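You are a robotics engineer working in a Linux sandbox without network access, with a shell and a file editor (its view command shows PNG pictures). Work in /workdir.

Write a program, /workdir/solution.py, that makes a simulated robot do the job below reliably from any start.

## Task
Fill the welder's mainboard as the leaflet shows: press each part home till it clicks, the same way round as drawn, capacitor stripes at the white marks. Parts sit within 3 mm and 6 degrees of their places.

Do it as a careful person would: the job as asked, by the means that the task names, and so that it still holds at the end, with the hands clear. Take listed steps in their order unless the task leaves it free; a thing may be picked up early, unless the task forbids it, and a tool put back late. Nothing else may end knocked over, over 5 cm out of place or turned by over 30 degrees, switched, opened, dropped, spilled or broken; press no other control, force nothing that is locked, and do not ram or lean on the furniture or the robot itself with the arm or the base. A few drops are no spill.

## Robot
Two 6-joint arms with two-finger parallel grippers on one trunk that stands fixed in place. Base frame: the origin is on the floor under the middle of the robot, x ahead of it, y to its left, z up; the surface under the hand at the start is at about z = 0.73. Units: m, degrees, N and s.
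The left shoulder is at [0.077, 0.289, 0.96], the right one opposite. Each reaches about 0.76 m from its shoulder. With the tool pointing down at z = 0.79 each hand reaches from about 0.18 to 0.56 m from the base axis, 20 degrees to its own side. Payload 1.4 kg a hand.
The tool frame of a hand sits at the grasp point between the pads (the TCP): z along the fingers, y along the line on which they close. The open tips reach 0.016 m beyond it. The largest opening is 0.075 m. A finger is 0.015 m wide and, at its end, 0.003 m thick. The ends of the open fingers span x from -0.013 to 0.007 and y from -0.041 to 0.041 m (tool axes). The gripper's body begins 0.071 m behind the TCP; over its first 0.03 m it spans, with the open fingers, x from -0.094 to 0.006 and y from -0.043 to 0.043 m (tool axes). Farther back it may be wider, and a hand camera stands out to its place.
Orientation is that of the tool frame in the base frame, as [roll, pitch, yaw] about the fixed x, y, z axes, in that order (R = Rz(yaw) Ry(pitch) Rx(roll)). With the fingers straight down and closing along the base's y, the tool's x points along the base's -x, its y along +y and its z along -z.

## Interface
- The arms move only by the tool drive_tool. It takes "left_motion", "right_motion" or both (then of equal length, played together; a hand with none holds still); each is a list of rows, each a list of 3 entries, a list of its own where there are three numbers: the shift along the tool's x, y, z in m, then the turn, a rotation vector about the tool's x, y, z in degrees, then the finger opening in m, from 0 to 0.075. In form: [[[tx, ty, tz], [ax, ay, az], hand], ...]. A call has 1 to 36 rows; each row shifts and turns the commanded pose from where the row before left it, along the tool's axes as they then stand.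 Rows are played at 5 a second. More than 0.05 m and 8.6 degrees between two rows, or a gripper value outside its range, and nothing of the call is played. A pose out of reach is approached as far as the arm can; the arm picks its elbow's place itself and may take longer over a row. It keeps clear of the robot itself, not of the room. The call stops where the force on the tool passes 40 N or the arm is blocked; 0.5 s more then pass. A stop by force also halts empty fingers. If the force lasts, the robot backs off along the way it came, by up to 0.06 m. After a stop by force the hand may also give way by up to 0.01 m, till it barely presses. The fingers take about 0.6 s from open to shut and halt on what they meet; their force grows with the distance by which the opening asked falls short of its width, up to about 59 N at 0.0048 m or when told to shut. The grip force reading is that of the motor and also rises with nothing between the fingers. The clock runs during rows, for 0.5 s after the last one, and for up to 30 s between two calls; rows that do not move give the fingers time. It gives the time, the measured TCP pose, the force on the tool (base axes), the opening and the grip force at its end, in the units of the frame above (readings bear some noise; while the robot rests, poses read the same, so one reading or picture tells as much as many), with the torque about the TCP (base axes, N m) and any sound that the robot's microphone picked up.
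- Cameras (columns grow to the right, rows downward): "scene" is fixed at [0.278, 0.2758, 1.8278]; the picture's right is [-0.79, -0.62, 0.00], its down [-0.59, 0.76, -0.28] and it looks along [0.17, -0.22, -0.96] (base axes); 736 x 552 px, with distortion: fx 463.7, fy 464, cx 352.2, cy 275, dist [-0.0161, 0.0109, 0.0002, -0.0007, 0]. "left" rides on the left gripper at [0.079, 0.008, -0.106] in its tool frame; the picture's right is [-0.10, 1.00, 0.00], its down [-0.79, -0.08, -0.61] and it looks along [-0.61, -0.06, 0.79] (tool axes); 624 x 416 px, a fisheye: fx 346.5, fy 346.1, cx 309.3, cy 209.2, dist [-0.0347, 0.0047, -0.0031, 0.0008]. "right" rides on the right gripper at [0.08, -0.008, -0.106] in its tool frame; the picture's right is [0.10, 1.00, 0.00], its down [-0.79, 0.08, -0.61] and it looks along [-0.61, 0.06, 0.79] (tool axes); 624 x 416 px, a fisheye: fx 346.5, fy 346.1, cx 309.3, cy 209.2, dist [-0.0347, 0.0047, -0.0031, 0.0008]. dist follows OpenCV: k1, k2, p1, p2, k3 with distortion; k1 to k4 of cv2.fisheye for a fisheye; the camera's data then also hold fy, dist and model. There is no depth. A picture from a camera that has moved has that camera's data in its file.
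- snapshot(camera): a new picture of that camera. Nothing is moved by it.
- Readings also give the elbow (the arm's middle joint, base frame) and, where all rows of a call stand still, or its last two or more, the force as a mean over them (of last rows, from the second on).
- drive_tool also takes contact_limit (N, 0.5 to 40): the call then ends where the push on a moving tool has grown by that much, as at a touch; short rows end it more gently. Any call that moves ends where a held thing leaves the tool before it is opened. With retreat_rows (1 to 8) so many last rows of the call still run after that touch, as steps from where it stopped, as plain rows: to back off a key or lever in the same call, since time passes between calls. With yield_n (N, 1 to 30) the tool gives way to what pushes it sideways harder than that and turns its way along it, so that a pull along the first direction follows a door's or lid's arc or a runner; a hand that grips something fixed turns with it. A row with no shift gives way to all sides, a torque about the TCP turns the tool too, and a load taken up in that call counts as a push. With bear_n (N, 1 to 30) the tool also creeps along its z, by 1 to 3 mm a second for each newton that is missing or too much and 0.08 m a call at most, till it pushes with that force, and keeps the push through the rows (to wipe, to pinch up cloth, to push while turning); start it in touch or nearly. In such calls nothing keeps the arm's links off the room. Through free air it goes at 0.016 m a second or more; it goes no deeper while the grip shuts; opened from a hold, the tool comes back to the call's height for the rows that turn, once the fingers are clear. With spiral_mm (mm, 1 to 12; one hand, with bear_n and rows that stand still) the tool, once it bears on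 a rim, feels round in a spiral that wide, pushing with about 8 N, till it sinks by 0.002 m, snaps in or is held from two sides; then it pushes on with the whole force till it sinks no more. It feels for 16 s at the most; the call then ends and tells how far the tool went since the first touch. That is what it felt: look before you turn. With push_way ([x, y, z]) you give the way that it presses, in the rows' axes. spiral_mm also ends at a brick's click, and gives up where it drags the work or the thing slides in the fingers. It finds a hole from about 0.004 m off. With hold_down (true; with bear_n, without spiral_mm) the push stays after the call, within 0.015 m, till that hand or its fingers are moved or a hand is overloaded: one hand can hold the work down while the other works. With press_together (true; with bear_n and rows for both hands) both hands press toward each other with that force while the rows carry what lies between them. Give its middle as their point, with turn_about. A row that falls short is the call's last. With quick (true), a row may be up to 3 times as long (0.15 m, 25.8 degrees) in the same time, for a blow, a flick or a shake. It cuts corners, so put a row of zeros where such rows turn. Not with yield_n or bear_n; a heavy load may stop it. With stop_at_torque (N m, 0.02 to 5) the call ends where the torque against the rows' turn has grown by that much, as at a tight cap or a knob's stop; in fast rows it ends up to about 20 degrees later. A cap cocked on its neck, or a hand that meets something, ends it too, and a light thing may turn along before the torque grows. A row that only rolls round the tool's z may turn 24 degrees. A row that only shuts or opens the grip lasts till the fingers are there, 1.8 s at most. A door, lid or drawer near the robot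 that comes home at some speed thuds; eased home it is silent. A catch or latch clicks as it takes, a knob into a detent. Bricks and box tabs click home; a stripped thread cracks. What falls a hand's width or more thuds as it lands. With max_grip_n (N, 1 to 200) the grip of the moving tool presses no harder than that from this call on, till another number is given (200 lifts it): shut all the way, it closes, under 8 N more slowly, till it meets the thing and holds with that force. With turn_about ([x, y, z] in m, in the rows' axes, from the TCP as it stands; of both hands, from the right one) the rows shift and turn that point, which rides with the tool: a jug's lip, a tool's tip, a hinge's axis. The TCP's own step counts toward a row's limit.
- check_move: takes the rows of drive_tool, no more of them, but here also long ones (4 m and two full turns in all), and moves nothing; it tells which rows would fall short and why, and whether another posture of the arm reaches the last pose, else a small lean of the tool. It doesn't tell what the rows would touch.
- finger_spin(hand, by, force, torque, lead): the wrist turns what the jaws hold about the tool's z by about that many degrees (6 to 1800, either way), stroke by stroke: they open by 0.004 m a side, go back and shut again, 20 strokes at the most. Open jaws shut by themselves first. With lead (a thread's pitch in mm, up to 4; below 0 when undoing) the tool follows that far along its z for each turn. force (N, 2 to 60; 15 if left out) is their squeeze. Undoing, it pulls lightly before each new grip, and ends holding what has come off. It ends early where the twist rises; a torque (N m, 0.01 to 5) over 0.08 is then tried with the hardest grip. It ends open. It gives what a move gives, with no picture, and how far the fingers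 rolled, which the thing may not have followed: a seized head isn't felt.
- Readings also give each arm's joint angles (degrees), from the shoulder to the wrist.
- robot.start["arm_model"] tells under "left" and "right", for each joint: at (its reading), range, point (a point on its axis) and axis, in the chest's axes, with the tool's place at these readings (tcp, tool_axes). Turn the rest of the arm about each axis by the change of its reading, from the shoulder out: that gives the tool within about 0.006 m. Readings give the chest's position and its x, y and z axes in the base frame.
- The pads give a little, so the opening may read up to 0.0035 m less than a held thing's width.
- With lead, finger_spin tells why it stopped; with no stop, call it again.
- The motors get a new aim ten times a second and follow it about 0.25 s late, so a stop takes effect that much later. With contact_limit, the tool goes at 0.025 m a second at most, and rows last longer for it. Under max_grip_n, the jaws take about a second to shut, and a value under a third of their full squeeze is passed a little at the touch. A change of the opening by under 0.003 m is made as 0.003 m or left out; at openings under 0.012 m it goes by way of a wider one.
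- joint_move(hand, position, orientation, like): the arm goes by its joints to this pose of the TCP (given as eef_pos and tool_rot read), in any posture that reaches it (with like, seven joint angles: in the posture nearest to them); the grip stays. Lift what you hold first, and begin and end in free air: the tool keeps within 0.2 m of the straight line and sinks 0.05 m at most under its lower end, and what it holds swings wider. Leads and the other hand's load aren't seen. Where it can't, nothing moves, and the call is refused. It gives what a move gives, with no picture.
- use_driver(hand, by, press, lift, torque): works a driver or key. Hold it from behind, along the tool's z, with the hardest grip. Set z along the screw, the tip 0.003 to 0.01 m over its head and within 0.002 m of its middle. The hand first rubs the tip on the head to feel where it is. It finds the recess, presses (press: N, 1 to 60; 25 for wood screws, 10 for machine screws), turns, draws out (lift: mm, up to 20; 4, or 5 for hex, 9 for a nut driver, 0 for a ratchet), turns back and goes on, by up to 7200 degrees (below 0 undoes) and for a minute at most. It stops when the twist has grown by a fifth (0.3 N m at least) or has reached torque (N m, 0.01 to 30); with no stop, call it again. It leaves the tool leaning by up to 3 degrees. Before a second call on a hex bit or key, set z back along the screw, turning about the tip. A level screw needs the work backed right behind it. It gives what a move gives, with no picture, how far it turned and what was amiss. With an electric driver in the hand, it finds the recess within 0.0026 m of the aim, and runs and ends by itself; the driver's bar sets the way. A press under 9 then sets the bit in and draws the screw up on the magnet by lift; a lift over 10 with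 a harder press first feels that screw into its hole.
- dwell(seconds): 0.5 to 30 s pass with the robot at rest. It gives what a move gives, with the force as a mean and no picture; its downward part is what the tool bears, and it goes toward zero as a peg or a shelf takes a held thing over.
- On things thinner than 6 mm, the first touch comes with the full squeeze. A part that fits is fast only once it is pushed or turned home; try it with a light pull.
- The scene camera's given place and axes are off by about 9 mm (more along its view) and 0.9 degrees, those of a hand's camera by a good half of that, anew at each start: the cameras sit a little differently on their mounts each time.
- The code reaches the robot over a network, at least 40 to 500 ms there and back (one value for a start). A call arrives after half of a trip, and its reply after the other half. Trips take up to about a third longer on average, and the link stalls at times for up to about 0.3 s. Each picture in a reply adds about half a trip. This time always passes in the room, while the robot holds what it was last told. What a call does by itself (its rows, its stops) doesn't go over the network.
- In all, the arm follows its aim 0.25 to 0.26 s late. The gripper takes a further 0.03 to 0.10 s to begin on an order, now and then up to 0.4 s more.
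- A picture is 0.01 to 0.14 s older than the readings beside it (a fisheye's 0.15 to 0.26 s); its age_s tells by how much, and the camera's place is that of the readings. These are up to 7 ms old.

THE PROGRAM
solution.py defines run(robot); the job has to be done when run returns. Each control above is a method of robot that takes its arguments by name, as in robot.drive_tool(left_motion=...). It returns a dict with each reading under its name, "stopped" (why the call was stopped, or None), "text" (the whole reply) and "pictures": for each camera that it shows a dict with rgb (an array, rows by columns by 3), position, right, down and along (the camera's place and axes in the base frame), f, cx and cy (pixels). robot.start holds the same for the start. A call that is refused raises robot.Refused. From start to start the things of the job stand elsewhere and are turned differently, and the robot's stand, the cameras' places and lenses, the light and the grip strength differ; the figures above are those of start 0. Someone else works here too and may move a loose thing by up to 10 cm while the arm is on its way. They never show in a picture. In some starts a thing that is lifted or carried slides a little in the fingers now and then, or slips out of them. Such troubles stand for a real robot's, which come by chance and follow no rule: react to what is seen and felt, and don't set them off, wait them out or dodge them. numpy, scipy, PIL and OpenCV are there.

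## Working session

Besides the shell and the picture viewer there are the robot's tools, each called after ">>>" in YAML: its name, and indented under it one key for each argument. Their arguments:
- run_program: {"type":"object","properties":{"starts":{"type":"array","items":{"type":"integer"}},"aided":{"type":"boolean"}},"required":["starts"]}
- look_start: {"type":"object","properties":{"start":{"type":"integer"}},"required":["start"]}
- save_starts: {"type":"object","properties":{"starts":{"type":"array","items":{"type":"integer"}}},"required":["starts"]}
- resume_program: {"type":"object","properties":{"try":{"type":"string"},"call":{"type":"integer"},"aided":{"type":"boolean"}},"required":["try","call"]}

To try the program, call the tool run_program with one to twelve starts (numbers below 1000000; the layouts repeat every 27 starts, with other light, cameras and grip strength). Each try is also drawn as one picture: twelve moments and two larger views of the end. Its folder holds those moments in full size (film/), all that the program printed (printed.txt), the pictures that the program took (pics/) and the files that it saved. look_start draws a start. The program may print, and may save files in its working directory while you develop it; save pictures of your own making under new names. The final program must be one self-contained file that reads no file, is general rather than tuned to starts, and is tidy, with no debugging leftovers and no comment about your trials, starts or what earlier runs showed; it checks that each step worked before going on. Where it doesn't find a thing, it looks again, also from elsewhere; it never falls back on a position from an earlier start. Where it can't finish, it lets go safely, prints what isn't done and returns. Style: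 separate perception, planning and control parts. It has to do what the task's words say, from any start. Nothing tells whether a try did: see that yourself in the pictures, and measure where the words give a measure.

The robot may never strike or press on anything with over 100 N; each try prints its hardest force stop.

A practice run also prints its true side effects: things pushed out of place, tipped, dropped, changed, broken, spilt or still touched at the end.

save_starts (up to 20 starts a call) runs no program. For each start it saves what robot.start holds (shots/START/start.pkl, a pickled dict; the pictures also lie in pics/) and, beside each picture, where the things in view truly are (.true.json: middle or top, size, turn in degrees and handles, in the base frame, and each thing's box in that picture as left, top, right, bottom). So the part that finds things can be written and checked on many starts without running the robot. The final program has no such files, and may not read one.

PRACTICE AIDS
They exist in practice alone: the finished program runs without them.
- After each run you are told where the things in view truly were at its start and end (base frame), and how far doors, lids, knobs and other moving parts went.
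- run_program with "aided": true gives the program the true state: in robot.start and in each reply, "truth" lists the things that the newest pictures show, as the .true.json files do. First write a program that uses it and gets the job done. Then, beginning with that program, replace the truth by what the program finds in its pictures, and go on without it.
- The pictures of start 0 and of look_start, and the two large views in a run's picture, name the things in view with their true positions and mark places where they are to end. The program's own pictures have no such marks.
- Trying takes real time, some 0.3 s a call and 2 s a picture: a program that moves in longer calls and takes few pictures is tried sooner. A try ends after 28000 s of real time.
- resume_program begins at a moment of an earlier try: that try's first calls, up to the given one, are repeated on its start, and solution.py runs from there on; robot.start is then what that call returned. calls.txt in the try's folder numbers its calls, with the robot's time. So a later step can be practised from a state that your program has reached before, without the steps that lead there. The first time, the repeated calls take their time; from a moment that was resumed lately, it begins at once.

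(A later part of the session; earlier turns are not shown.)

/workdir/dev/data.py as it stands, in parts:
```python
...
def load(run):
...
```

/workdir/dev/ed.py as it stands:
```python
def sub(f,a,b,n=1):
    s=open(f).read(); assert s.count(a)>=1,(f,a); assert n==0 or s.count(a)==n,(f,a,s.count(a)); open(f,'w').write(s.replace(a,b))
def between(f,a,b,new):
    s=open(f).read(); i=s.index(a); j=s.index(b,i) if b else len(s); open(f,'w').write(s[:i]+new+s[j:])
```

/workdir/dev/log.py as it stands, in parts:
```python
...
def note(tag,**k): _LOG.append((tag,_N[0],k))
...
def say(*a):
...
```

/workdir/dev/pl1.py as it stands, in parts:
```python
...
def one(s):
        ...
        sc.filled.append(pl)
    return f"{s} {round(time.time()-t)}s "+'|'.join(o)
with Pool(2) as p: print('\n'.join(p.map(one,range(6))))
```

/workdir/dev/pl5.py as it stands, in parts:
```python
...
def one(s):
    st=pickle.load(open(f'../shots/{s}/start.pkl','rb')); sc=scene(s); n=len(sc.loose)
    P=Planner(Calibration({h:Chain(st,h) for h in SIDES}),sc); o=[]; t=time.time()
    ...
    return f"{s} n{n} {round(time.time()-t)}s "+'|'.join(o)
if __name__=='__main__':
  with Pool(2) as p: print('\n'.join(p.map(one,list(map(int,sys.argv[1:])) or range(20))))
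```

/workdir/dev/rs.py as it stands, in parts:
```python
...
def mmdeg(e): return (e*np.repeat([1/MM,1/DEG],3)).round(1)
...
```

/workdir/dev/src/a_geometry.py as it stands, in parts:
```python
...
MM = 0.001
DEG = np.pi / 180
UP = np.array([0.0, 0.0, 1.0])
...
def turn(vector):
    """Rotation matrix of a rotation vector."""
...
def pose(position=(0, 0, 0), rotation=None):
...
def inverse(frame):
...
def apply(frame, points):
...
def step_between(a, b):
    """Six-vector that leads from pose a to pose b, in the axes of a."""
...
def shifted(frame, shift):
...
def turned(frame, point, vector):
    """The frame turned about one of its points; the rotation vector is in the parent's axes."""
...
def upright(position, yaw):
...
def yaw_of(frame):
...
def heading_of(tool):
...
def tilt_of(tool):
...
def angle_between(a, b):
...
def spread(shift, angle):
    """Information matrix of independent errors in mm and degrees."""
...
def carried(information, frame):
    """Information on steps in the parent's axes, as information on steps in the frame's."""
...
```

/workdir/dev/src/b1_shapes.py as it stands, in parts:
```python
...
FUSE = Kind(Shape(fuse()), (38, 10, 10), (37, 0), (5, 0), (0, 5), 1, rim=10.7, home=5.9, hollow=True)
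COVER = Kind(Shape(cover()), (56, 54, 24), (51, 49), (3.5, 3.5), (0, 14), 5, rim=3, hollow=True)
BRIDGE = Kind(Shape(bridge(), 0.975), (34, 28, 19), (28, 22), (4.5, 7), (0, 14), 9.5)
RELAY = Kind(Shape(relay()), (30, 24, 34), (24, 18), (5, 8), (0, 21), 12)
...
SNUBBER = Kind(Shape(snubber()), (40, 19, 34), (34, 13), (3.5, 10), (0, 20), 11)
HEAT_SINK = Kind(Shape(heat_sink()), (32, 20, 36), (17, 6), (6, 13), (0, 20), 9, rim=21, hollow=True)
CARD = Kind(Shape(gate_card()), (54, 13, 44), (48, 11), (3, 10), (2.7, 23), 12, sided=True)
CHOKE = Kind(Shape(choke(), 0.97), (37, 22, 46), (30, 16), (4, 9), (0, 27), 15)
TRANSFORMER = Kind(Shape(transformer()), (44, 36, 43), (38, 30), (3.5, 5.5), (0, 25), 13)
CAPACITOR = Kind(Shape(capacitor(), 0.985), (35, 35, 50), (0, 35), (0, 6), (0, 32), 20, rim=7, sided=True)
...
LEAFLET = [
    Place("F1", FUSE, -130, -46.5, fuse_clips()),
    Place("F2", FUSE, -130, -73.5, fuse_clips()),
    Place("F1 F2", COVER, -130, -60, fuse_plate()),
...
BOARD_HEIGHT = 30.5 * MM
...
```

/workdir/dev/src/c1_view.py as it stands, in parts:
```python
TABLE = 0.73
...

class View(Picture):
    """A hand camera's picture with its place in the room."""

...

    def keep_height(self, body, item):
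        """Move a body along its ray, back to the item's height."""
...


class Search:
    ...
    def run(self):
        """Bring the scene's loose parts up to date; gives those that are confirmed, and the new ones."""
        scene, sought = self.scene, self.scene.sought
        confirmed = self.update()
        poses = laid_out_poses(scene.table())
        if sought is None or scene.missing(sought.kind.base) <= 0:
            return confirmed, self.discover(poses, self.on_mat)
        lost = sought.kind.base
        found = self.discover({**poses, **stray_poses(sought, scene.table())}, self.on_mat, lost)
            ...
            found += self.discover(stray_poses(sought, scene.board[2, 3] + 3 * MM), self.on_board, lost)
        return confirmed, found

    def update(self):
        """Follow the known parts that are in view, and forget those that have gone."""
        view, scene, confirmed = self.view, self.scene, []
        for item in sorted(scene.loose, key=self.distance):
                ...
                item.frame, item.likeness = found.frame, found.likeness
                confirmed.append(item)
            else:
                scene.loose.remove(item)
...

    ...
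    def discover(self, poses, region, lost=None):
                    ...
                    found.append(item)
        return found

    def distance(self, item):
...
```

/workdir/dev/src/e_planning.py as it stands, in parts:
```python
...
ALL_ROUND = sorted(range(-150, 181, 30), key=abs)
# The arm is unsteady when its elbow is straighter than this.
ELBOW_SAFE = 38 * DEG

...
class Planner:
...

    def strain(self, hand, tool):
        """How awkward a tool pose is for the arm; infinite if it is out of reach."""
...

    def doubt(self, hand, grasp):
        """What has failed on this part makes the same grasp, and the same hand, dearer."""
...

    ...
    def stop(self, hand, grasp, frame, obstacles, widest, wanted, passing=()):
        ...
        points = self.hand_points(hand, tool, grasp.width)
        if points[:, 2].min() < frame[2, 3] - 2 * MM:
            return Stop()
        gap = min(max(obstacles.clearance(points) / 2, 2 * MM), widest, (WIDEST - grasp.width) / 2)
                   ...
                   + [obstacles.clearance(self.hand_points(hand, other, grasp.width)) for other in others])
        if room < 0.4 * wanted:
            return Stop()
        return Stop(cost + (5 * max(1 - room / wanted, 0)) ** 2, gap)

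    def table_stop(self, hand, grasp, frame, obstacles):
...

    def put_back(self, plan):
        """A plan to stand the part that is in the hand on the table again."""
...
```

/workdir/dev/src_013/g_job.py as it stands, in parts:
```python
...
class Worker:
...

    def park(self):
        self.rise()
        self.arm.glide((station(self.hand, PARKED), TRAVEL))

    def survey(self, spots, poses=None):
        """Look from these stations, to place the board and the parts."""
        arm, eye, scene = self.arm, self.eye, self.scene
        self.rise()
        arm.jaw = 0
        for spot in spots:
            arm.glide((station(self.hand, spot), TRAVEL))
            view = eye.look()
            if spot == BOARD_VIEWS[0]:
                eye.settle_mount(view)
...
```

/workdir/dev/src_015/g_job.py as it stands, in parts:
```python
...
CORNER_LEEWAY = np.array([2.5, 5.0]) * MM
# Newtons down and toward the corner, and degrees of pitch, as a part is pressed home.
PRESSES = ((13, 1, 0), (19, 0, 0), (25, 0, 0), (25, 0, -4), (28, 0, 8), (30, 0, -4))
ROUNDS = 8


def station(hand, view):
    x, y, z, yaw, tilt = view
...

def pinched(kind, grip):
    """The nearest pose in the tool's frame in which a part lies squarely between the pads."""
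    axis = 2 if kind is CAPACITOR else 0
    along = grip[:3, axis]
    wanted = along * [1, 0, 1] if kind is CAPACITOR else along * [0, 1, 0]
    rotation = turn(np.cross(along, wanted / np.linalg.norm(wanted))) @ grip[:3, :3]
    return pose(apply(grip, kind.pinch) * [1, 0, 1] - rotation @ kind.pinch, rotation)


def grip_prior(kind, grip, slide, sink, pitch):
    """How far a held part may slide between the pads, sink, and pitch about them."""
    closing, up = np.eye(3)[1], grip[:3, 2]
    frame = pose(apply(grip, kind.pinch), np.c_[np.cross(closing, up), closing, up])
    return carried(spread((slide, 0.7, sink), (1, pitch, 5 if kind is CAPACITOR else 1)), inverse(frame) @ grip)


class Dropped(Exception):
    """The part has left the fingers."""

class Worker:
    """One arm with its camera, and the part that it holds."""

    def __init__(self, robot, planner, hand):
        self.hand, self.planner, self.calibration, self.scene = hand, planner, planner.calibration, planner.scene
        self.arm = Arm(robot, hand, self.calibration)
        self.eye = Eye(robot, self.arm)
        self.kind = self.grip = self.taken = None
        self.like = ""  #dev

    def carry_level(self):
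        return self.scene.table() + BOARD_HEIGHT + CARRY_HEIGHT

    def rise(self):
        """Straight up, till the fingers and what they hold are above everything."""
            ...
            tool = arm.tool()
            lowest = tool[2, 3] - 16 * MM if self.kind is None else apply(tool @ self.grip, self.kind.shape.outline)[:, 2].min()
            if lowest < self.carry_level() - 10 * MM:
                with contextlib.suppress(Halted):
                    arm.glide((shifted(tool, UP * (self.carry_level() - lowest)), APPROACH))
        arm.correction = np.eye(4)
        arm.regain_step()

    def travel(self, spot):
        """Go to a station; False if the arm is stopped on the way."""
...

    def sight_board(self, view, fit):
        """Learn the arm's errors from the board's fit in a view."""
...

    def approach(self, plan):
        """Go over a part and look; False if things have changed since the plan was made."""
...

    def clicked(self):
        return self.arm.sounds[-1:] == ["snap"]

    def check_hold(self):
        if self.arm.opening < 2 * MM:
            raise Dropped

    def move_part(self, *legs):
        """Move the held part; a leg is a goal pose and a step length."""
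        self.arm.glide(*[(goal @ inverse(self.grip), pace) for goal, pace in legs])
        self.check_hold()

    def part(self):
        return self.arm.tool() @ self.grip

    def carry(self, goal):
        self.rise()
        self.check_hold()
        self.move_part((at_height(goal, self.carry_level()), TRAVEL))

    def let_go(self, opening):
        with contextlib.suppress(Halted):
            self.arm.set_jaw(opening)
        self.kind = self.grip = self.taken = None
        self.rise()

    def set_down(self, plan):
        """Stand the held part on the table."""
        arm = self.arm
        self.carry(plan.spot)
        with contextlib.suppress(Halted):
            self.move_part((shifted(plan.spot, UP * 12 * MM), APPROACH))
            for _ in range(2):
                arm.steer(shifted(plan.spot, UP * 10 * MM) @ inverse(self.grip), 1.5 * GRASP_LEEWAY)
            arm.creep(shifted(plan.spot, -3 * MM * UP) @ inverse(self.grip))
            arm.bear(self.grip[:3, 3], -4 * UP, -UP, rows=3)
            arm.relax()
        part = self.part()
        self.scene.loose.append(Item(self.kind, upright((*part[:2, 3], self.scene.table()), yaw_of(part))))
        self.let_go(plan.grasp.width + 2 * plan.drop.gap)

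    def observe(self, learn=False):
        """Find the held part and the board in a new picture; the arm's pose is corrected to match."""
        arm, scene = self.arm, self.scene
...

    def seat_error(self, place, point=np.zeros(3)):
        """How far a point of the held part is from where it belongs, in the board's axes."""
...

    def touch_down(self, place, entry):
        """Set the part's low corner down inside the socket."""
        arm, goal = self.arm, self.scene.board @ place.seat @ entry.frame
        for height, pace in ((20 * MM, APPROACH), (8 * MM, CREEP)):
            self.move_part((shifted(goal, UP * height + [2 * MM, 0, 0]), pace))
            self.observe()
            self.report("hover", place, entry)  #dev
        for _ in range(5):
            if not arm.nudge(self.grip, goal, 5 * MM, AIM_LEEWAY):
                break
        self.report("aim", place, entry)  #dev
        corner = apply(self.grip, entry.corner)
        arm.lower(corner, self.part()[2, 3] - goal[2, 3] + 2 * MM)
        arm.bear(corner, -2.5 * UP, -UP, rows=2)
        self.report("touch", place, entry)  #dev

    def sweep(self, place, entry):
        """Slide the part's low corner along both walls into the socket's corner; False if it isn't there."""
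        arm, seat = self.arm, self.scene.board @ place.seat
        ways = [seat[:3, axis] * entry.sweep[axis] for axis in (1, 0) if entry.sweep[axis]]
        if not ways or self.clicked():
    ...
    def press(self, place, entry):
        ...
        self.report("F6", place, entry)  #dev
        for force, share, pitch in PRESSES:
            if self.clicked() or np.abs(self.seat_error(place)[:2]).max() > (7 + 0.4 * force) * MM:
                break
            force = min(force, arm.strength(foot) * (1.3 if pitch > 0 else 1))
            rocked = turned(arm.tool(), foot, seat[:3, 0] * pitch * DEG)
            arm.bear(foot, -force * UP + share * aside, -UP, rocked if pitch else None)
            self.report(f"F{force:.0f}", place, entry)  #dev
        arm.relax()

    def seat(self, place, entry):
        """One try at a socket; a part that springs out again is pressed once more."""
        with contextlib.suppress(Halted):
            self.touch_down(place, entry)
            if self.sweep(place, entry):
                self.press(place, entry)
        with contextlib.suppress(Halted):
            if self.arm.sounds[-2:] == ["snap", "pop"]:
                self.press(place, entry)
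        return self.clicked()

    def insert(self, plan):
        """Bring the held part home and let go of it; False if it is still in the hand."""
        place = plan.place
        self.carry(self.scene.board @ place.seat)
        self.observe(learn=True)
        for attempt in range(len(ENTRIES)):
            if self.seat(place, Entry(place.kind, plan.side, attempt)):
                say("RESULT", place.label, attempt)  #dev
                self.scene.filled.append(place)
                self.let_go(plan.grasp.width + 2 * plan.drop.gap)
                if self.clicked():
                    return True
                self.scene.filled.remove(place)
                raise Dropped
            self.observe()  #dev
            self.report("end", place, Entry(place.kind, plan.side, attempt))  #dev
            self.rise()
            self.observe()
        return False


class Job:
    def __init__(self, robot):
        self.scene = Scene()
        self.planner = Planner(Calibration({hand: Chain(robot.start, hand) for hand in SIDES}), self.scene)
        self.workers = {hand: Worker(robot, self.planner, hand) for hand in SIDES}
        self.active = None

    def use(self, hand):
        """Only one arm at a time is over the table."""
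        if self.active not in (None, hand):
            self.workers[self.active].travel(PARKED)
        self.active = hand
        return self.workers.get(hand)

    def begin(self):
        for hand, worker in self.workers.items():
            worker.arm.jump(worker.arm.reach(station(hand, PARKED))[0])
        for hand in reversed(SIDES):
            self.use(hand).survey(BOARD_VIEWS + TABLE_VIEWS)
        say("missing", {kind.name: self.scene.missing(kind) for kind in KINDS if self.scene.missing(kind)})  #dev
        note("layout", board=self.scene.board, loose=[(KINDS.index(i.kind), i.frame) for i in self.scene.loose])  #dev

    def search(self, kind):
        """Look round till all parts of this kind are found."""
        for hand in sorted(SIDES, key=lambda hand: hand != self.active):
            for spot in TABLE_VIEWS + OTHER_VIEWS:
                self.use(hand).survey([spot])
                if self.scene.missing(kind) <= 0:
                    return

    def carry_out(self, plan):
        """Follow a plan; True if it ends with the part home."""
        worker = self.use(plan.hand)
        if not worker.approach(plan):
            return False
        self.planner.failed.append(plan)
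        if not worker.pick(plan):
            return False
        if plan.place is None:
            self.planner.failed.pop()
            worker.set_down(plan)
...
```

```bash
cd /workdir/dev; python3 - <<'E'
from ed import *
f='src/e_planning.py'
sub(f,"# The arm is unsteady when its elbow is straighter than this.\nELBOW_SAFE = 38 * DEG","# The arm is unsteady when its elbow is straighter than this.\nELBOW_SAFE = 33 * DEG")
between(f,"    def strain(","    def doubt(",'''    def posture(self, hand, tool):
        """The joints for a tool pose, with the elbow up and the wrist unwound, and how far they miss it."""
        offset = tool[:2, 3] - self.calibration.chains[hand].points[0, :2]
        bearing = -np.arctan2(offset[1], offset[0])
        return self.calibration.reach(hand, tool, np.r_[bearing, np.radians([40, 75, 40, 90]), bearing])

    def strain(self, hand, tool):
        """How awkward a tool pose is for the arm; infinite if it is out of reach."""
        if SIDES[hand] * tool[1, 3] < -0.15:
            return np.inf
        chain, (links, miss) = self.calibration.chains[hand], self.posture(hand, tool)
        ahead = apply(chain.forward(links), HAND_CAMERA)[0] - BODY_FRONT
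        if miss > 0.5 * MM or ahead < 0 or links[ELBOW] < ELBOW_SAFE:
            return np.inf
        margin = np.minimum(links - chain.limits[0], chain.limits[1] - links) / DEG
        near_ends = np.maximum([8, 8, 32, 8, 8, 8] - margin, 0) / [3, 3, 7, 3, 3, 3]
        stretched = max(6 - (links[ELBOW] - ELBOW_SAFE) / DEG, 0)
        return (near_ends ** 2).sum() + stretched ** 2 + max(2.5 - ahead / (10 * MM), 0) ** 2

''')
sub(f,'''        if room < 0.4 * wanted:
            return Stop()
        return Stop(cost + (5 * max(1 - room / wanted, 0)) ** 2, gap)
''','''        if room < 0.15 * wanted:
            return Stop()
        return Stop(cost + (5 * max(1 - room / wanted, 0)) ** 2 + 12 * (room < 0.4 * wanted), gap)
''')
sub(f,'''    def put_back(self, plan):''','''    def clearing(self, place):
        """A plan that moves a neighbour away from a part that is hemmed in."""
        pairs = itertools.product(self.scene.items(place.kind), self.scene.loose)
        gaps = {other: np.linalg.norm(other.centre() - item.centre()) for item, other in pairs if other is not item}
        plans = (self.moving(self.picks(other, plain_holds(other.kind)), self.spots(other, place, ALL_ROUND))
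                 for other in sorted(gaps, key=gaps.get) if gaps[other] < 0.1)
        return next(filter(None, plans), None)

    def put_back(self, plan):''')
f='src/g_job.py'
between(f,"# Newtons down and toward","def station",'''# Newtons down and toward the corner, and degrees of pitch, as a part is pressed home.
PRESSES = ((13, 1, 0), (19, 0, 0), (25, 0, 0), (30, 0, 0), (26, 0, -4), (28, 0, 8), (30, 0, -4))
ROUNDS = 14


''')
between(f,"def pinched","class Dropped",'''def pinched(kind, grip):
    """The nearest pose in the tool's frame in which a part lies squarely between the pads."""
    along = grip[:3, 2 if kind.round else np.argmax(np.abs(grip[1, :3]))]
    wanted = along * ([1, 0, 1] if kind.round else [0, 1, 0])
    rotation = turn(np.cross(along, wanted / np.linalg.norm(wanted))) @ grip[:3, :3]
    return pose(apply(grip, kind.middle) * [1, 0, 1] - rotation @ kind.middle, rotation)


''')
between(f,"class Worker:","    def carry_level",'''class Worker:
    """One arm with its camera, and the part that it holds.

    taken is that part's pose in the tool's frame as it was grasped or has slid to since; grip, as it was last seen.
    """

    def __init__(self, robot, planner, hand):
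        self.hand, self.planner, self.calibration, self.scene = hand, planner, planner.calibration, planner.scene
        self.arm = Arm(robot, hand, self.calibration)
        self.eye = Eye(robot, self.arm)
        self.kind = self.grip = self.taken = None
        self.like = ""  #dev

''')
sub(f,'''            lowest = tool[2, 3] - 16 * MM if self.kind is None else apply(tool @ self.grip, self.kind.shape.outline)[:, 2].min()
''','''            lowest = apply(self.part(), self.kind.outline)[:, 2].min() if self.kind else tool[2, 3] - 16 * MM
''')
between(f,"    def travel(","    def sight_board",'''    def cross(self, goal, *legs):
        """Move the tool over everything to a goal; a wide turn goes by the middle of the two postures."""
        arm, way = self.arm, [goal]
        self.rise()
        if angle_between(arm.tool(), goal) > 60 * DEG:
            middle = arm.tool((arm.links + self.planner.posture(self.hand, goal)[0]) / 2)
            way.insert(0, at_height(middle, max(arm.tool()[2, 3], goal[2, 3]) + 15 * MM))
        self.check_hold()
        arm.glide(*[(stage, TRAVEL) for stage in way], *legs)
        self.check_hold()

    def travel(self, spot):
        """Go to a station; False if the arm is stopped on the way."""
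        try:
            self.cross(station(self.hand, spot))
        except Halted:
            return False
        return True

    def survey(self, spots):
        """Look from these stations, to place the board and the parts."""
        arm, eye, scene = self.arm, self.eye, self.scene
        self.rise()
        arm.jaw = 0
        for spot in filter(self.travel, spots):
            view = eye.look()
            if spot == BOARD_VIEWS[0]:
                eye.settle_mount(view)
                view.hold(arm.tool(), eye.mount)
            if self.calibration.board is None:
                scene.board = view.guess_board()
            self.sight_board(view, view.fit_board(scene, rough=True))
            if self.calibration.board is not None and spot not in BOARD_VIEWS:
                Search(view, scene).run()

''')
between(f,"    def approach(","    def clicked(",'''    def approach(self, pick):
        """Go over a part and look; False if things have changed since the plan was made."""
        scene, item = self.scene, pick.item
        self.rise()
        self.arm.jaw = WIDEST
        lookout = self.planner.lookout(pick)
        self.cross(at_height(lookout, self.carry_level() + 16 * MM), (lookout, APPROACH))
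        view = self.eye.look()
        self.sight_board(view, view.fit_board(scene))
        before = item.frame
        confirmed, new = Search(view, scene).run()
        say("look", item in confirmed, item in scene.loose, [(i.kind.name, i.frame[:3, 3].round(3)) for i in new], mmdeg(pose_error(before, item.frame)), round(float(item.likeness), 2))  #dev
        if item in scene.loose and item not in confirmed:
            scene.loose.remove(item)
        return (item in confirmed and np.linalg.norm(item.frame[:3, 3] - before[:3, 3]) < 12 * MM
                and all(np.linalg.norm(other.centre() - item.centre()) > 0.12 for other in new))

    def close_in(self, pick, height):
        """Bring the open fingers to this height over their grasp, by sight; False if they don't get there."""
        arm, item, grasp = self.arm, pick.item, pick.grasp
        item.frame = item.squared()
        goal = shifted(item.frame @ grasp.tool, UP * height)
        arm.glide((shifted(goal, UP * 4 * MM), 8 * MM))
        flat = grasp.tips < 3 * MM
        if flat and not height:
            # The fingers end at the table, so a light touch tells its height.
            arm.creep(shifted(goal, -6 * MM * UP))
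            item.frame = at_height(item.frame, arm.tool()[2, 3] - grasp.tool[2, 3] + grasp.tips)
        view = self.eye.look()
        prior = spread((3, 3, 0.3 if flat else 2), (0.5, 0.5, 2))
        fit = view.fit_item(item, view.scenery(self.scene, item), prior, reach=14)
        note("down", kind=item.kind.name, frame=fit.frame, height=height)  #dev
        say("down", mmdeg(pose_error(arm.tool(), goal)), mmdeg(pose_error(item.frame, fit.frame)), round(float(fit.likeness), 2))  #dev
        if fit.likeness < 0.4:
            return False
        item.frame = upright(fit.frame[:3, 3], yaw_of(fit.frame))
        goal = shifted(item.frame @ grasp.tool, UP * height)
        for _ in range(4):
            if not arm.steer(goal, GRASP_LEEWAY * [1, 1, 6 if height else 1, 1, 1, 1]):
                break
        return np.linalg.norm(pose_error(arm.tool(), goal)[:2 if height else 3]) < 5 * MM

    def pick(self, plan):
        """Take hold of a part that the hand has approached; False if the fingers don't get it."""
        arm, item, grasp = self.arm, plan.pick.item, plan.pick.grasp
        opening = grasp.width + 2 * plan.pick.gap
        arm.jaw = min(opening, WIDEST)
        above = item.kind.size[2] + 22 * MM - grasp.tool[2, 3]
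        if not (self.close_in(plan.pick, above) and self.close_in(plan.pick, 0)):
            return False
        grip = inverse(arm.tool()) @ item.frame
        arm.set_jaw(0)
        say("shut", round(arm.opening / MM, 1), round(grasp.width / MM, 1), mmdeg(pose_error(arm.tool(), item.frame @ grasp.tool)))  #dev
        if not (grasp.width - 5 * MM if plan.place else 2 * MM) < arm.opening < grasp.width + 3 * MM:
            arm.set_jaw(opening)
            return False
        self.scene.loose.remove(item)
        arm.sounds.clear()
        self.kind = item.kind
        self.grip = self.taken = pinched(item.kind, grip)
        note("taken", kind=item.kind.name, taken=self.taken)  #dev
        return True

''')
between(f,"    def check_hold(","    def seat_error(",'''    def check_hold(self):
        if self.kind and self.arm.opening < 2 * MM:
            raise Dropped

    def part(self):
        return self.arm.tool() @ self.grip

    def move_part(self, goal, pace):
        self.arm.glide((goal @ inverse(self.grip), pace))
        self.check_hold()

    def carry(self, goal):
        self.cross(at_height(goal, self.carry_level()) @ inverse(self.grip))

    def let_go(self, opening):
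        if self.kind:
            self.scene.sought = Item(self.kind, self.part())
        self.kind = self.grip = self.taken = None
        with contextlib.suppress(Halted):
            self.arm.set_jaw(opening)
        self.rise()

    def set_down(self, plan):
        """Stand the held part on the table; one that is rolled on the way has to be looked for afterwards."""
        arm, release = self.arm, plan.pick.release
        rolled = release is not plan.pick.grasp
        if rolled:
            self.kind, self.grip = release.kind, inverse(release.tool)
        self.carry(plan.spot)
        if not rolled:
            self.find_held(self.eye.look())
        with contextlib.suppress(Halted):
            self.move_part(shifted(plan.spot, UP * 14 * MM), APPROACH)
            for _ in range(2):
                arm.steer(shifted(plan.spot, UP * 10 * MM) @ inverse(self.grip), 1.5 * GRASP_LEEWAY)
            arm.creep(shifted(plan.spot, -3 * MM * UP) @ inverse(self.grip))
            arm.bear(self.grip[:3, 3], -4 * UP, -UP, rows=3)
            arm.relax()
        self.check_hold()
        part = self.part()
        say("set down", mmdeg(pose_error(plan.spot, part)), self.like, arm.reply[self.hand + "_force"])  #dev
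        if not rolled:
            frame = upright((*part[:2, 3], self.scene.table()), yaw_of(part))
            self.scene.loose.append(Item(self.kind, frame, plan.pick.item.stray))
        self.let_go(release.width + 2 * plan.drop.gap)

    def observe(self, learn=False):
        """Find the held part and the board in a new picture, and correct the arm's pose; False without the board."""
        arm, scene = self.arm, self.scene
        self.check_hold()
        view = self.eye.look()
        held = [Body(self.kind.pieces, view.mount @ self.grip)]
        board = view.fit_board(scene, extra=held)
        if board.likeness < 0.45:
            board = max(board, view.fit_board(scene, True, held), key=lambda fit: fit.likeness)
        if board.likeness > 0.35:
            arm.correction = HERE
            if learn:
                self.sight_board(view, board)
            arm.correction = scene.board @ inverse(board.frame) @ view.mount @ inverse(arm.tool())
        view.hold(arm.tool(), view.mount)
        self.find_held(view)
        note("observe", kind=KINDS.index(self.kind), part=view.mount @ self.grip, board=board.frame, filled=[LEAFLET.index(p) for p in scene.filled], grip=self.taken, sboard=scene.board)  #dev
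        self.like = f"b{board.likeness:.2f} " + self.like  #dev
        return board.likeness > 0.35

    def find_held(self, view):
        fit, slid = view.find_held(self.kind, self.taken, self.scene)
        self.grip = inverse(view.mount) @ fit.frame
        self.like = f"p{fit.likeness:.2f} {step_between(self.taken, self.grip)[2] / MM:.1f}" + f" SLIP {mmdeg(step_between(self.taken, self.grip))}" * slid  #dev
        if slid:
            self.taken = pinched(self.kind, self.grip)

''')
between(f,"    def touch_down(","    def sweep(",'''    def touch_down(self, place, entry):
        """Set the part's low corner down inside the socket; False if the board isn't seen."""
        arm, goal = self.arm, self.scene.board @ place.seat @ entry.frame
        for height, pace in ((20 * MM, APPROACH), (8 * MM, CREEP)):
            self.move_part(shifted(goal, UP * height + [2 * MM, 0, 0]), pace)
            seen = self.observe()
            self.report("hover", place, entry)  #dev
        if not seen:
            return False
        for _ in range(5):
            if not arm.nudge(self.grip, goal, 5 * MM, AIM_LEEWAY):
                break
        self.report("aim", place, entry)  #dev
        corner = apply(self.grip, entry.corner)
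        arm.lower(corner, self.part()[2, 3] - goal[2, 3] + 2 * MM)
        arm.bear(corner, -2.5 * UP, -UP, rows=2)
        self.report("touch", place, entry)  #dev
        return True

''')
between(f,"        for force, share, pitch in PRESSES:","class Job:",'''        for force, share, pitch in PRESSES:
            if self.clicked() or np.abs(self.seat_error(place)[:2]).max() > (7 + 0.4 * force) * MM:
                break
            self.check_hold()
            rocked = turned(arm.tool(), foot, seat[:3, 0] * pitch * DEG)
            with contextlib.suppress(Halted):
                arm.bear(foot, -force * UP + share * aside, -UP, rocked if pitch else None)
            self.report(f"F{force:.0f}", place, entry)  #dev
        arm.relax()

    def seat(self, place, entry):
        """One try at a socket; a part that springs out again is pressed once more."""
        with contextlib.suppress(Halted):
            if self.touch_down(place, entry) and self.sweep(place, entry):
                self.press(place, entry)
        with contextlib.suppress(Halted):
            if self.arm.sounds[-2:] == ["snap", "pop"]:
                self.press(place, entry)
        return self.clicked()

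    def insert(self, plan):
        """Bring the held part home and let go of it; False if it is still in the hand."""
        place, taken = plan.place, self.taken
        self.carry(self.scene.board @ place.seat)
        for attempt in range(len(ENTRIES)):
            self.observe(learn=not attempt)
            slid = step_between(taken, self.taken)
            if np.linalg.norm(slid[:3]) > 8 * MM or np.linalg.norm(slid[3:]) > 8 * DEG:
                say("regrasp", self.like)  #dev
                break
            if self.seat(place, Entry(place.kind, plan.side, attempt)):
                say("RESULT", place.label, attempt)  #dev
                self.let_go(plan.pick.grasp.width + 2 * plan.drop.gap)
                if not self.clicked():
                    raise Dropped
                self.scene.filled.append(place)
                return True
            self.observe()  #dev
            self.report("end", place, Entry(place.kind, plan.side, attempt))  #dev
            self.rise()
        return False


''')
between(f,"class Job:",None,'''class Job:
    """The whole task: which hand does what, and what is tried after a mishap."""

    def __init__(self, robot):
        self.robot, self.scene = robot, Scene()
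        self.planner = Planner(Calibration({hand: Chain(robot.start, hand) for hand in SIDES}), self.scene)
        self.workers = {hand: Worker(robot, self.planner, hand) for hand in SIDES}
        self.active = self.plan = None

    def use(self, hand):
        """Only one arm at a time is over the table; a stop of one resets the command of the other."""
        if self.active not in (None, hand):
            self.workers[self.active].travel(PARKED)
            for worker in self.workers.values():
                worker.arm.in_step &= worker.hand == self.active
        self.active = hand
        return self.workers.get(hand)

    def begin(self):
        """Survey the table; False if the board isn't found."""
        for hand, worker in self.workers.items():
            worker.arm.jump(worker.arm.reach(station(hand, PARKED))[0])
        for spots in (BOARD_VIEWS + TABLE_VIEWS, OTHER_VIEWS + BOARD_VIEWS + TABLE_VIEWS):
            for hand in reversed(SIDES):
                self.use(hand).survey(spots)
            say("missing", {kind.name: self.scene.missing(kind) for kind in KINDS if self.scene.missing(kind)})  #dev
            note("layout", board=self.scene.board, loose=[(KINDS.index(i.kind), i.frame) for i in self.scene.loose])  #dev
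            if self.planner.calibration.board is not None:
                return True
        return False

    def search(self, kinds):
        """Look round, first where the part in work was last, till all parts of these kinds are found."""
        last = self.scene.sought.frame[:2, 3]
        for hand in sorted(SIDES, key=lambda hand: -SIDES[hand] * last[1]):
            ahead = last * [1, SIDES[hand]] - [0.08, 0]
            for spot in sorted(TABLE_VIEWS + OTHER_VIEWS, key=lambda spot: np.linalg.norm(spot[:2] - ahead)):
                if all(self.scene.missing(kind) <= 0 for kind in kinds):
                    return
                self.use(hand).survey([spot])
                say("search", hand, spot, [(i.kind.name, i.frame[:3, 3].round(3), round(yaw_of(i.frame) / DEG), round(float(i.likeness), 2)) for i in self.scene.loose if i.stray])  #dev

    def choose(self, place):
        """The next plan for this place; if there is none, the parts round about are looked at afresh."""
        scene = self.scene
        self.search([place.kind])
        plan = self.planner.plan(place)
        for item in scene.items(place.kind) if plan is None else ():
            scene.sought = item
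            scene.loose = [other for other in scene.loose if np.linalg.norm(other.centre() - item.centre()) > 0.15]
            self.search(KINDS)
        return plan or self.planner.plan(place) or self.planner.clearing(place)

    def carry_out(self, plan):
        """Follow a plan; True if it ends with the part home."""
        worker = self.use(plan.pick.hand)
        self.scene.sought = plan.pick.item
        if not worker.approach(plan.pick):
            return False
        self.planner.failed.append(plan.pick)
        if not worker.pick(plan):
            return False
        if plan.place is None:
            self.planner.failed.pop()
            worker.set_down(plan)
        elif worker.insert(plan):
            return True
        else:
            say("RESULT", plan.place.label, "put back")  #dev
            worker.set_down(self.planner.put_back(plan))
        return False

    def free_hand(self, plan):
        """After a mishap: stand what the hand still holds on the table, open it and lift it."""
        worker = self.workers[plan.pick.hand]
        if worker.kind:
            with contextlib.suppress(Dropped, Halted):
                worker.check_hold()
                worker.set_down(self.planner.put_back(plan) if plan.place else plan)
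        worker.let_go(max(worker.arm.jaw, plan.pick.grasp.width + 2 * plan.pick.gap))

    def fill(self, place):
        """Bring a part into this place; False if that fails in every round."""
        scene, idle = self.scene, 0
        if place.kind is COVER and scene.filled != LEAFLET[:LEAFLET.index(place)]:
            return False
        self.planner.failed.clear()
        scene.sought = Item(place.kind, scene.board)
        for _ in range(ROUNDS):
            plan = self.choose(place)
            if plan is None:
                say("RESULT", place.label, "no plan")  #dev
                idle += 1
                if idle == 2:
                    break
                continue
            say("PLAN", place.label, plan.pick.hand, "tilt", round(tilt_of(plan.pick.grasp.tool) / DEG), "side", plan.side, "cost", round(plan.cost, 1), plan.pick.item.frame[:3, 3].round(3), "" if plan.place else f"DETOUR {plan.pick.item.kind.name} h{heading_of(plan.pick.item.frame @ plan.pick.grasp.tool) / DEG:.0f} -> {plan.pick.release.kind.name} {plan.spot[:2, 3].round(2)} h{heading_of(plan.spot @ plan.pick.release.tool) / DEG:.0f} t{tilt_of(plan.pick.release.tool) / DEG:.0f}")  #dev
            try:
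                if self.carry_out(plan):
                    return True
            except (Dropped, Halted, self.robot.Refused):
                say("RESULT", place.label, "mishap", _tb.format_exc().split("\\n")[-2])  #dev
                self.free_hand(plan)
            except Exception:
                self.free_hand(plan)
                raise
        return False


def run(robot):
    job = Job(robot)
    try:
        if job.begin():
            for place in LEAFLET:
                job.fill(place)
        job.use(None)
    except Exception as error:
        print(_tb.format_exc())  #dev
        print(f"Stopped early: {error!r}")
    undone = [place.label for place in LEAFLET if place not in job.scene.filled]
    print("Not seated: " + ", ".join(undone) if undone else "All parts are seated.")
''')
sub(f,"self.active = self.plan = None","self.active = None")
sub(f,"arm.correction = np.eye(4)","arm.correction = HERE",0)
sub(f,"        return self.scene.table() + BOARD_HEIGHT + CARRY_HEIGHT\n","        return (TABLE if self.scene.board is None else self.scene.table()) + BOARD_HEIGHT + CARRY_HEIGHT\n")
f='src/c1_view.py'
sub(f,'''    def keep_height(''','''    def find_held(self, kind, taken, scene):
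        """The held part's pose before the camera, and whether it has slid from where it was taken."""
        others = self.scenery(scene)

        def fitted(grip, *leeway):
            bodies = [Body(kind.pieces, self.mount @ grip)] + others
            return self.fit(bodies, 0, grip_prior(kind, grip, *leeway), (2.5, 1.5, 1, 1))

        def best(fits):
            return max(fits, key=lambda fit: fit.likeness)

        fit = unmoved = fitted(taken, 0.2, 3, 0.03)
        depths = np.arange(4 * MM, kind.size[2] - kind.tips - 2 * MM, 5 * MM)
        if fit.likeness < 0.8:
            sunk = best(fitted(taken @ pose(-UP * depth), 0.2, 2, 0.03) for depth in depths)
            fit = sunk if sunk.likeness > max(fit.likeness + 0.15, 0.65) else fit
        if fit.likeness < 0.55 and kind is not FUSE:
            swung = best(fitted(turned(taken @ pose(-UP * depth), kind.pinch + UP * depth, [0, pitch * DEG, 0]), 3, 4, 5)
                         for depth in (0, 8 * MM) for pitch in (-39, -26, -13, 13, 26, 39))
            if swung.likeness > max(fit.likeness + 0.25, 0.7) and angle_between(fit.frame, swung.frame) > 11 * DEG:
                fit = swung
        return fit, fit is not unmoved

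    def keep_height(''')
sub(f,'''class View(Picture):''','''def grip_prior(kind, grip, slide, sink, pitch):
    """How far a held part may slide between the pads, sink, and pitch about them."""
    closing, up = np.eye(3)[1], grip[:3, 2]
    frame = pose(apply(grip, kind.pinch), np.c_[np.cross(closing, up), closing, up])
    return carried(spread((slide, 0.7, sink), (1, pitch, 5 if kind.round else 1)), inverse(frame) @ grip)


class View(Picture):''')
E
grep -n "grip_prior\|CAPACITOR\|\.shape\b" src/[c-g]*.py | grep -v "#dev" | grep -v "patch.shape\|rays.shape\|depth.shape\|owner.shape\|score.shape\|image.shape" | cut -c1-160
```

```text
src/c0_render.py:12:        self.size = np.array(data["rgb"].shape[1::-1])
src/c1_view.py:52:        return ([(BARE_BOARD, HERE)] + [(place.shape, place.frame) for place in LEAFLET]
src/c1_view.py:89:def grip_prior(kind, grip, slide, sink, pitch):
src/c1_view.py:202:            return self.fit(bodies, 0, grip_prior(kind, grip, *leeway), (2.5, 1.5, 1, 1))
src/e_planning.py:37:        self.boxes += [bounds(board @ place.frame, place.shape.outline) for place in LEAFLET if place not in without]
```

```bash
cd /workdir/dev; python3 - <<'E'
from ed import *
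f='src/g_job.py'
sub(f,'''        confirmed, new = Search(view, scene).run()
        say("look", item in confirmed, item in scene.loose,''','''        new = Search(view, scene).run()
        say("look", item in scene.loose, item.frame is not before,''')
sub(f,'''        if item in scene.loose and item not in confirmed:
            scene.loose.remove(item)
        return (item in confirmed and''','''        return (item in scene.loose and''')
between(f,"    def use(","    def begin(",'''    def park(self):
        if self.active:
            self.active.travel(PARKED)

    def use(self, hand):
        """Only one arm at a time is over the table; a stop of one resets the command of the other."""
        worker = self.workers[hand]
        if worker is not self.active:
            self.park()
            self.active, worker.arm.in_step = worker, False
        return worker

''')
sub(f,"        job.use(None)\n","        job.park()\n")
f='src/c1_view.py'
sub(f,'''gives those that are confirmed, and the new ones."""
        scene, sought = self.scene, self.scene.sought
        confirmed = self.update()''','''gives the new ones."""
        scene, sought = self.scene, self.scene.sought
        self.update()''')
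sub(f,"return confirmed, self.discover(poses, self.on_mat)","return self.discover(poses, self.on_mat)")
sub(f,"        return confirmed, found\n","        return found\n")
sub(f,"view, scene, confirmed = self.view, self.scene, []","view, scene = self.view, self.scene")
sub(f,"                confirmed.append(item)\n","")
sub(f,"        return confirmed\n","")
f='src/e_planning.py'
sub(f,"        if points[:, 2].min() < frame[2, 3] - 2 * MM:\n","        if (points[:, 2] - 0.07 * np.linalg.norm(points - tool[:3, 3], axis=1)).min() < frame[2, 3] - 2 * MM:\n")
f='fake.py'
sub(f,"return dict(s.st['pictures'][h],rgb=","return dict(s.st['pictures'][h],position=C[:3,3],right=C[:3,0],down=C[:3,1],along=C[:3,2],rgb=")
E
cat > dv.py <<'E'


_fill = Job.fill
def _limited(self, place):
    if _N[0] > 1250:
        return False
    return _fill(self, place)
Job.fill = _limited
ROUNDS = 9
E
cat > pl6.py <<'E'
# righting planner test
from pl5 import *
def two(a):
    s,kind,idx=a; kind=KINDS[kind]
    st=pickle.load(open(f'../shots/{s}/start.pkl','rb')); sc=scene(s); rng=np.random.default_rng(s*100+idx)
    pl=[p for p in LEAFLET if p.kind is kind][-1]
    for p in LEAFLET[:LEAFLET.index(pl)]:
        sc.filled.append(p); c=[i for i in sc.loose if i.kind is p.kind]
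        if c and (p.kind is not kind or len(c)>1): sc.loose.remove(c[0])
    c=[i for i in sc.loose if i.kind is kind]
    if not c: return ''
    it=c[0]; P=Planner(Calibration({h:Chain(st,h) for h in SIDES}),sc)
    it.kind=kind.stances[1+rng.integers(len(kind.stances)-1)]; base=it.frame[:3,3]
    for k in range(50):
        it.frame=upright(base+np.r_[rng.normal(0,.02,2),0],rng.uniform(-np.pi,np.pi))
        if Obstacles(sc,[it]).clearance(apply(it.frame,it.kind.outline))>2*MM: break
    o=[f'{it.kind.name} {it.frame[:2,3]} {yaw_of(it.frame)/DEG:.0f}:']; t=time.time()
    for k in range(7):
        p=P.plan(pl) or P.clearing(pl)
        if p is None: o.append('NONE'); break
        if p.place: o.append(f'in c{p.cost:.0f}'); break
        r=p.pick.release; o.append(('ROLL' if r is not p.pick.grasp else 'move' if p.pick.item is it else 'CLEAR')+f' {p.pick.hand[0]}{tilt_of(p.pick.grasp.tool)/DEG:.0f}/{tilt_of(r.tool)/DEG:.0f} c{p.pick.cost:.0f}+{p.drop.cost:.0f}')
        p.pick.item.frame,p.pick.item.kind=p.spot,r.kind
    return f"{s} {round(time.time()-t)}s "+' | '.join(o)
if __name__=='__main__':
  A=[(s,KINDS.index(k),0) for k in (TRANSFORMER,CHOKE,CAPACITOR) for s in range(6)]+[(s,KINDS.index(k),0) for k in (CARD,RELAY,BRIDGE,COVER,HEAT_SINK,SNUBBER) for s in range(2)]
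  with Pool(2) as p:
    for r in p.imap(two,A): print(r,flush=True)
E
export OMP_NUM_THREADS=1; timeout 560 python3 pl6.py
```

```text
0 3s transformer/4 [ 0.53 -0.22] -174: | ROLL r45/-40 c1+2 | move r10/10 c1+0 | ROLL r45/-45 c0+0 | in c1
1 3s transformer/3 [ 0.66 -0.22] 47: | move r45/45 c3+0 | ROLL r-35/50 c2+0 | in c2

3 2s transformer/0 [ 0.57 -0.25] -89: | ROLL r45/-45 c0+0 | move r10/10 c0+0 | in c1
4 1s transformer/3 [ 0.58 -0.23] -26: | ROLL r-40/50 c1+0 | in c2
5 3s transformer/3 [ 0.63 -0.26] -32: | ROLL r45/-45 c0+2 | move r10/10 c1+0 | in c1
0 3s choke/4 [ 0.66 -0.18] -174: | move r40/40 c5+0 | ROLL r-40/49 c0+0 | move r10/10 c2+0 | ROLL r45/-46 c0+0 | in c1
1 3s choke/3 [ 0.57 -0.27] -165: | move r20/20 c1+0 | ROLL r45/-46 c0+0 | move r0/0 c1+0 | in c1
2 1s choke/0 [ 0.63 -0.34] -116: | ROLL r45/-42 c3+3 | move r20/20 c1+1 | in c1
3 2s choke/0 [ 0.64 -0.33] -89: | ROLL r45/-42 c3+0 | move r0/0 c0+0 | in c1
4 2s choke/3 [ 0.5  -0.28] -43: | ROLL r45/-46 c0+0 | move r0/0 c1+0 | in c1
5 1s choke/3 [ 0.56 -0.3 ] -32: | ROLL r-40/51 c0+0 | in c2
0 3s capacitor/7 [0.56 0.48] -174: | move l20/20 c1+1 | ROLL l45/-45 c0+0 | in c1
1 4s capacitor/6 [0.61 0.53] -165: | move l30/30 c5+0 | ROLL l45/-45 c0+0 | in c1
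2 2s capacitor/0 [0.48 0.38] -116: | ROLL l45/-45 c0+0 | in c8
3 2s capacitor/0 [0.61 0.47] -89: | ROLL l45/-45 c0+0 | in c8
4 2s capacitor/7 [0.56 0.44] -43: | ROLL l45/-45 c0+0 | in c1
5 2s capacitor/5 [0.55 0.5 ] -32: | ROLL l45/-45 c0+0 | in c1
0 3s card/3 [ 0.58 -0.37] -174: | move r20/20 c1+0 | ROLL r45/-45 c0+0 | move r0/0 c1+0 | in c0
1 2s card/3 [ 0.57 -0.38] -165: | ROLL r40/-45 c1+0 | move r0/0 c1+0 | in c0
0 3s relay/4 [0.37 0.3 ] -174: | ROLL l45/-40 c1+0 | move l0/0 c0+0 | ROLL l40/-45 c1+0 | in c0
1 1s relay/3 [0.51 0.27] -165: | ROLL l45/-45 c0+0 | in c0
0 5s bridge/4 [0.46 0.4 ] -174: | ROLL l45/-45 c0+0 | move l0/0 c0+0 | ROLL l45/-40 c1+0 | move l0/0 c1+0 | in c0
1 1s bridge/3 [0.34 0.35] -165: | ROLL l-40/45 c1+0 | in c0
0 3s cover/4 [0.42 0.48] -174: | ROLL l45/-45 c0+0 | ROLL l40/-40 c4+0 | move l0/0 c1+0 | in c0
1 2s cover/3 [0.49 0.52] -165: | move l0/0 c0+0 | ROLL l45/-40 c1+0 | in c0
0 2s heat_sink/4 [ 0.42 -0.3 ] -174: | ROLL r45/-40 c2+0 | ROLL r45/-45 c0+0 | in c0
1 3s heat_sink/3 [ 0.57 -0.22] 13: | move r40/40 c3+1 | ROLL l-40/50 c0+0 | in c0
```

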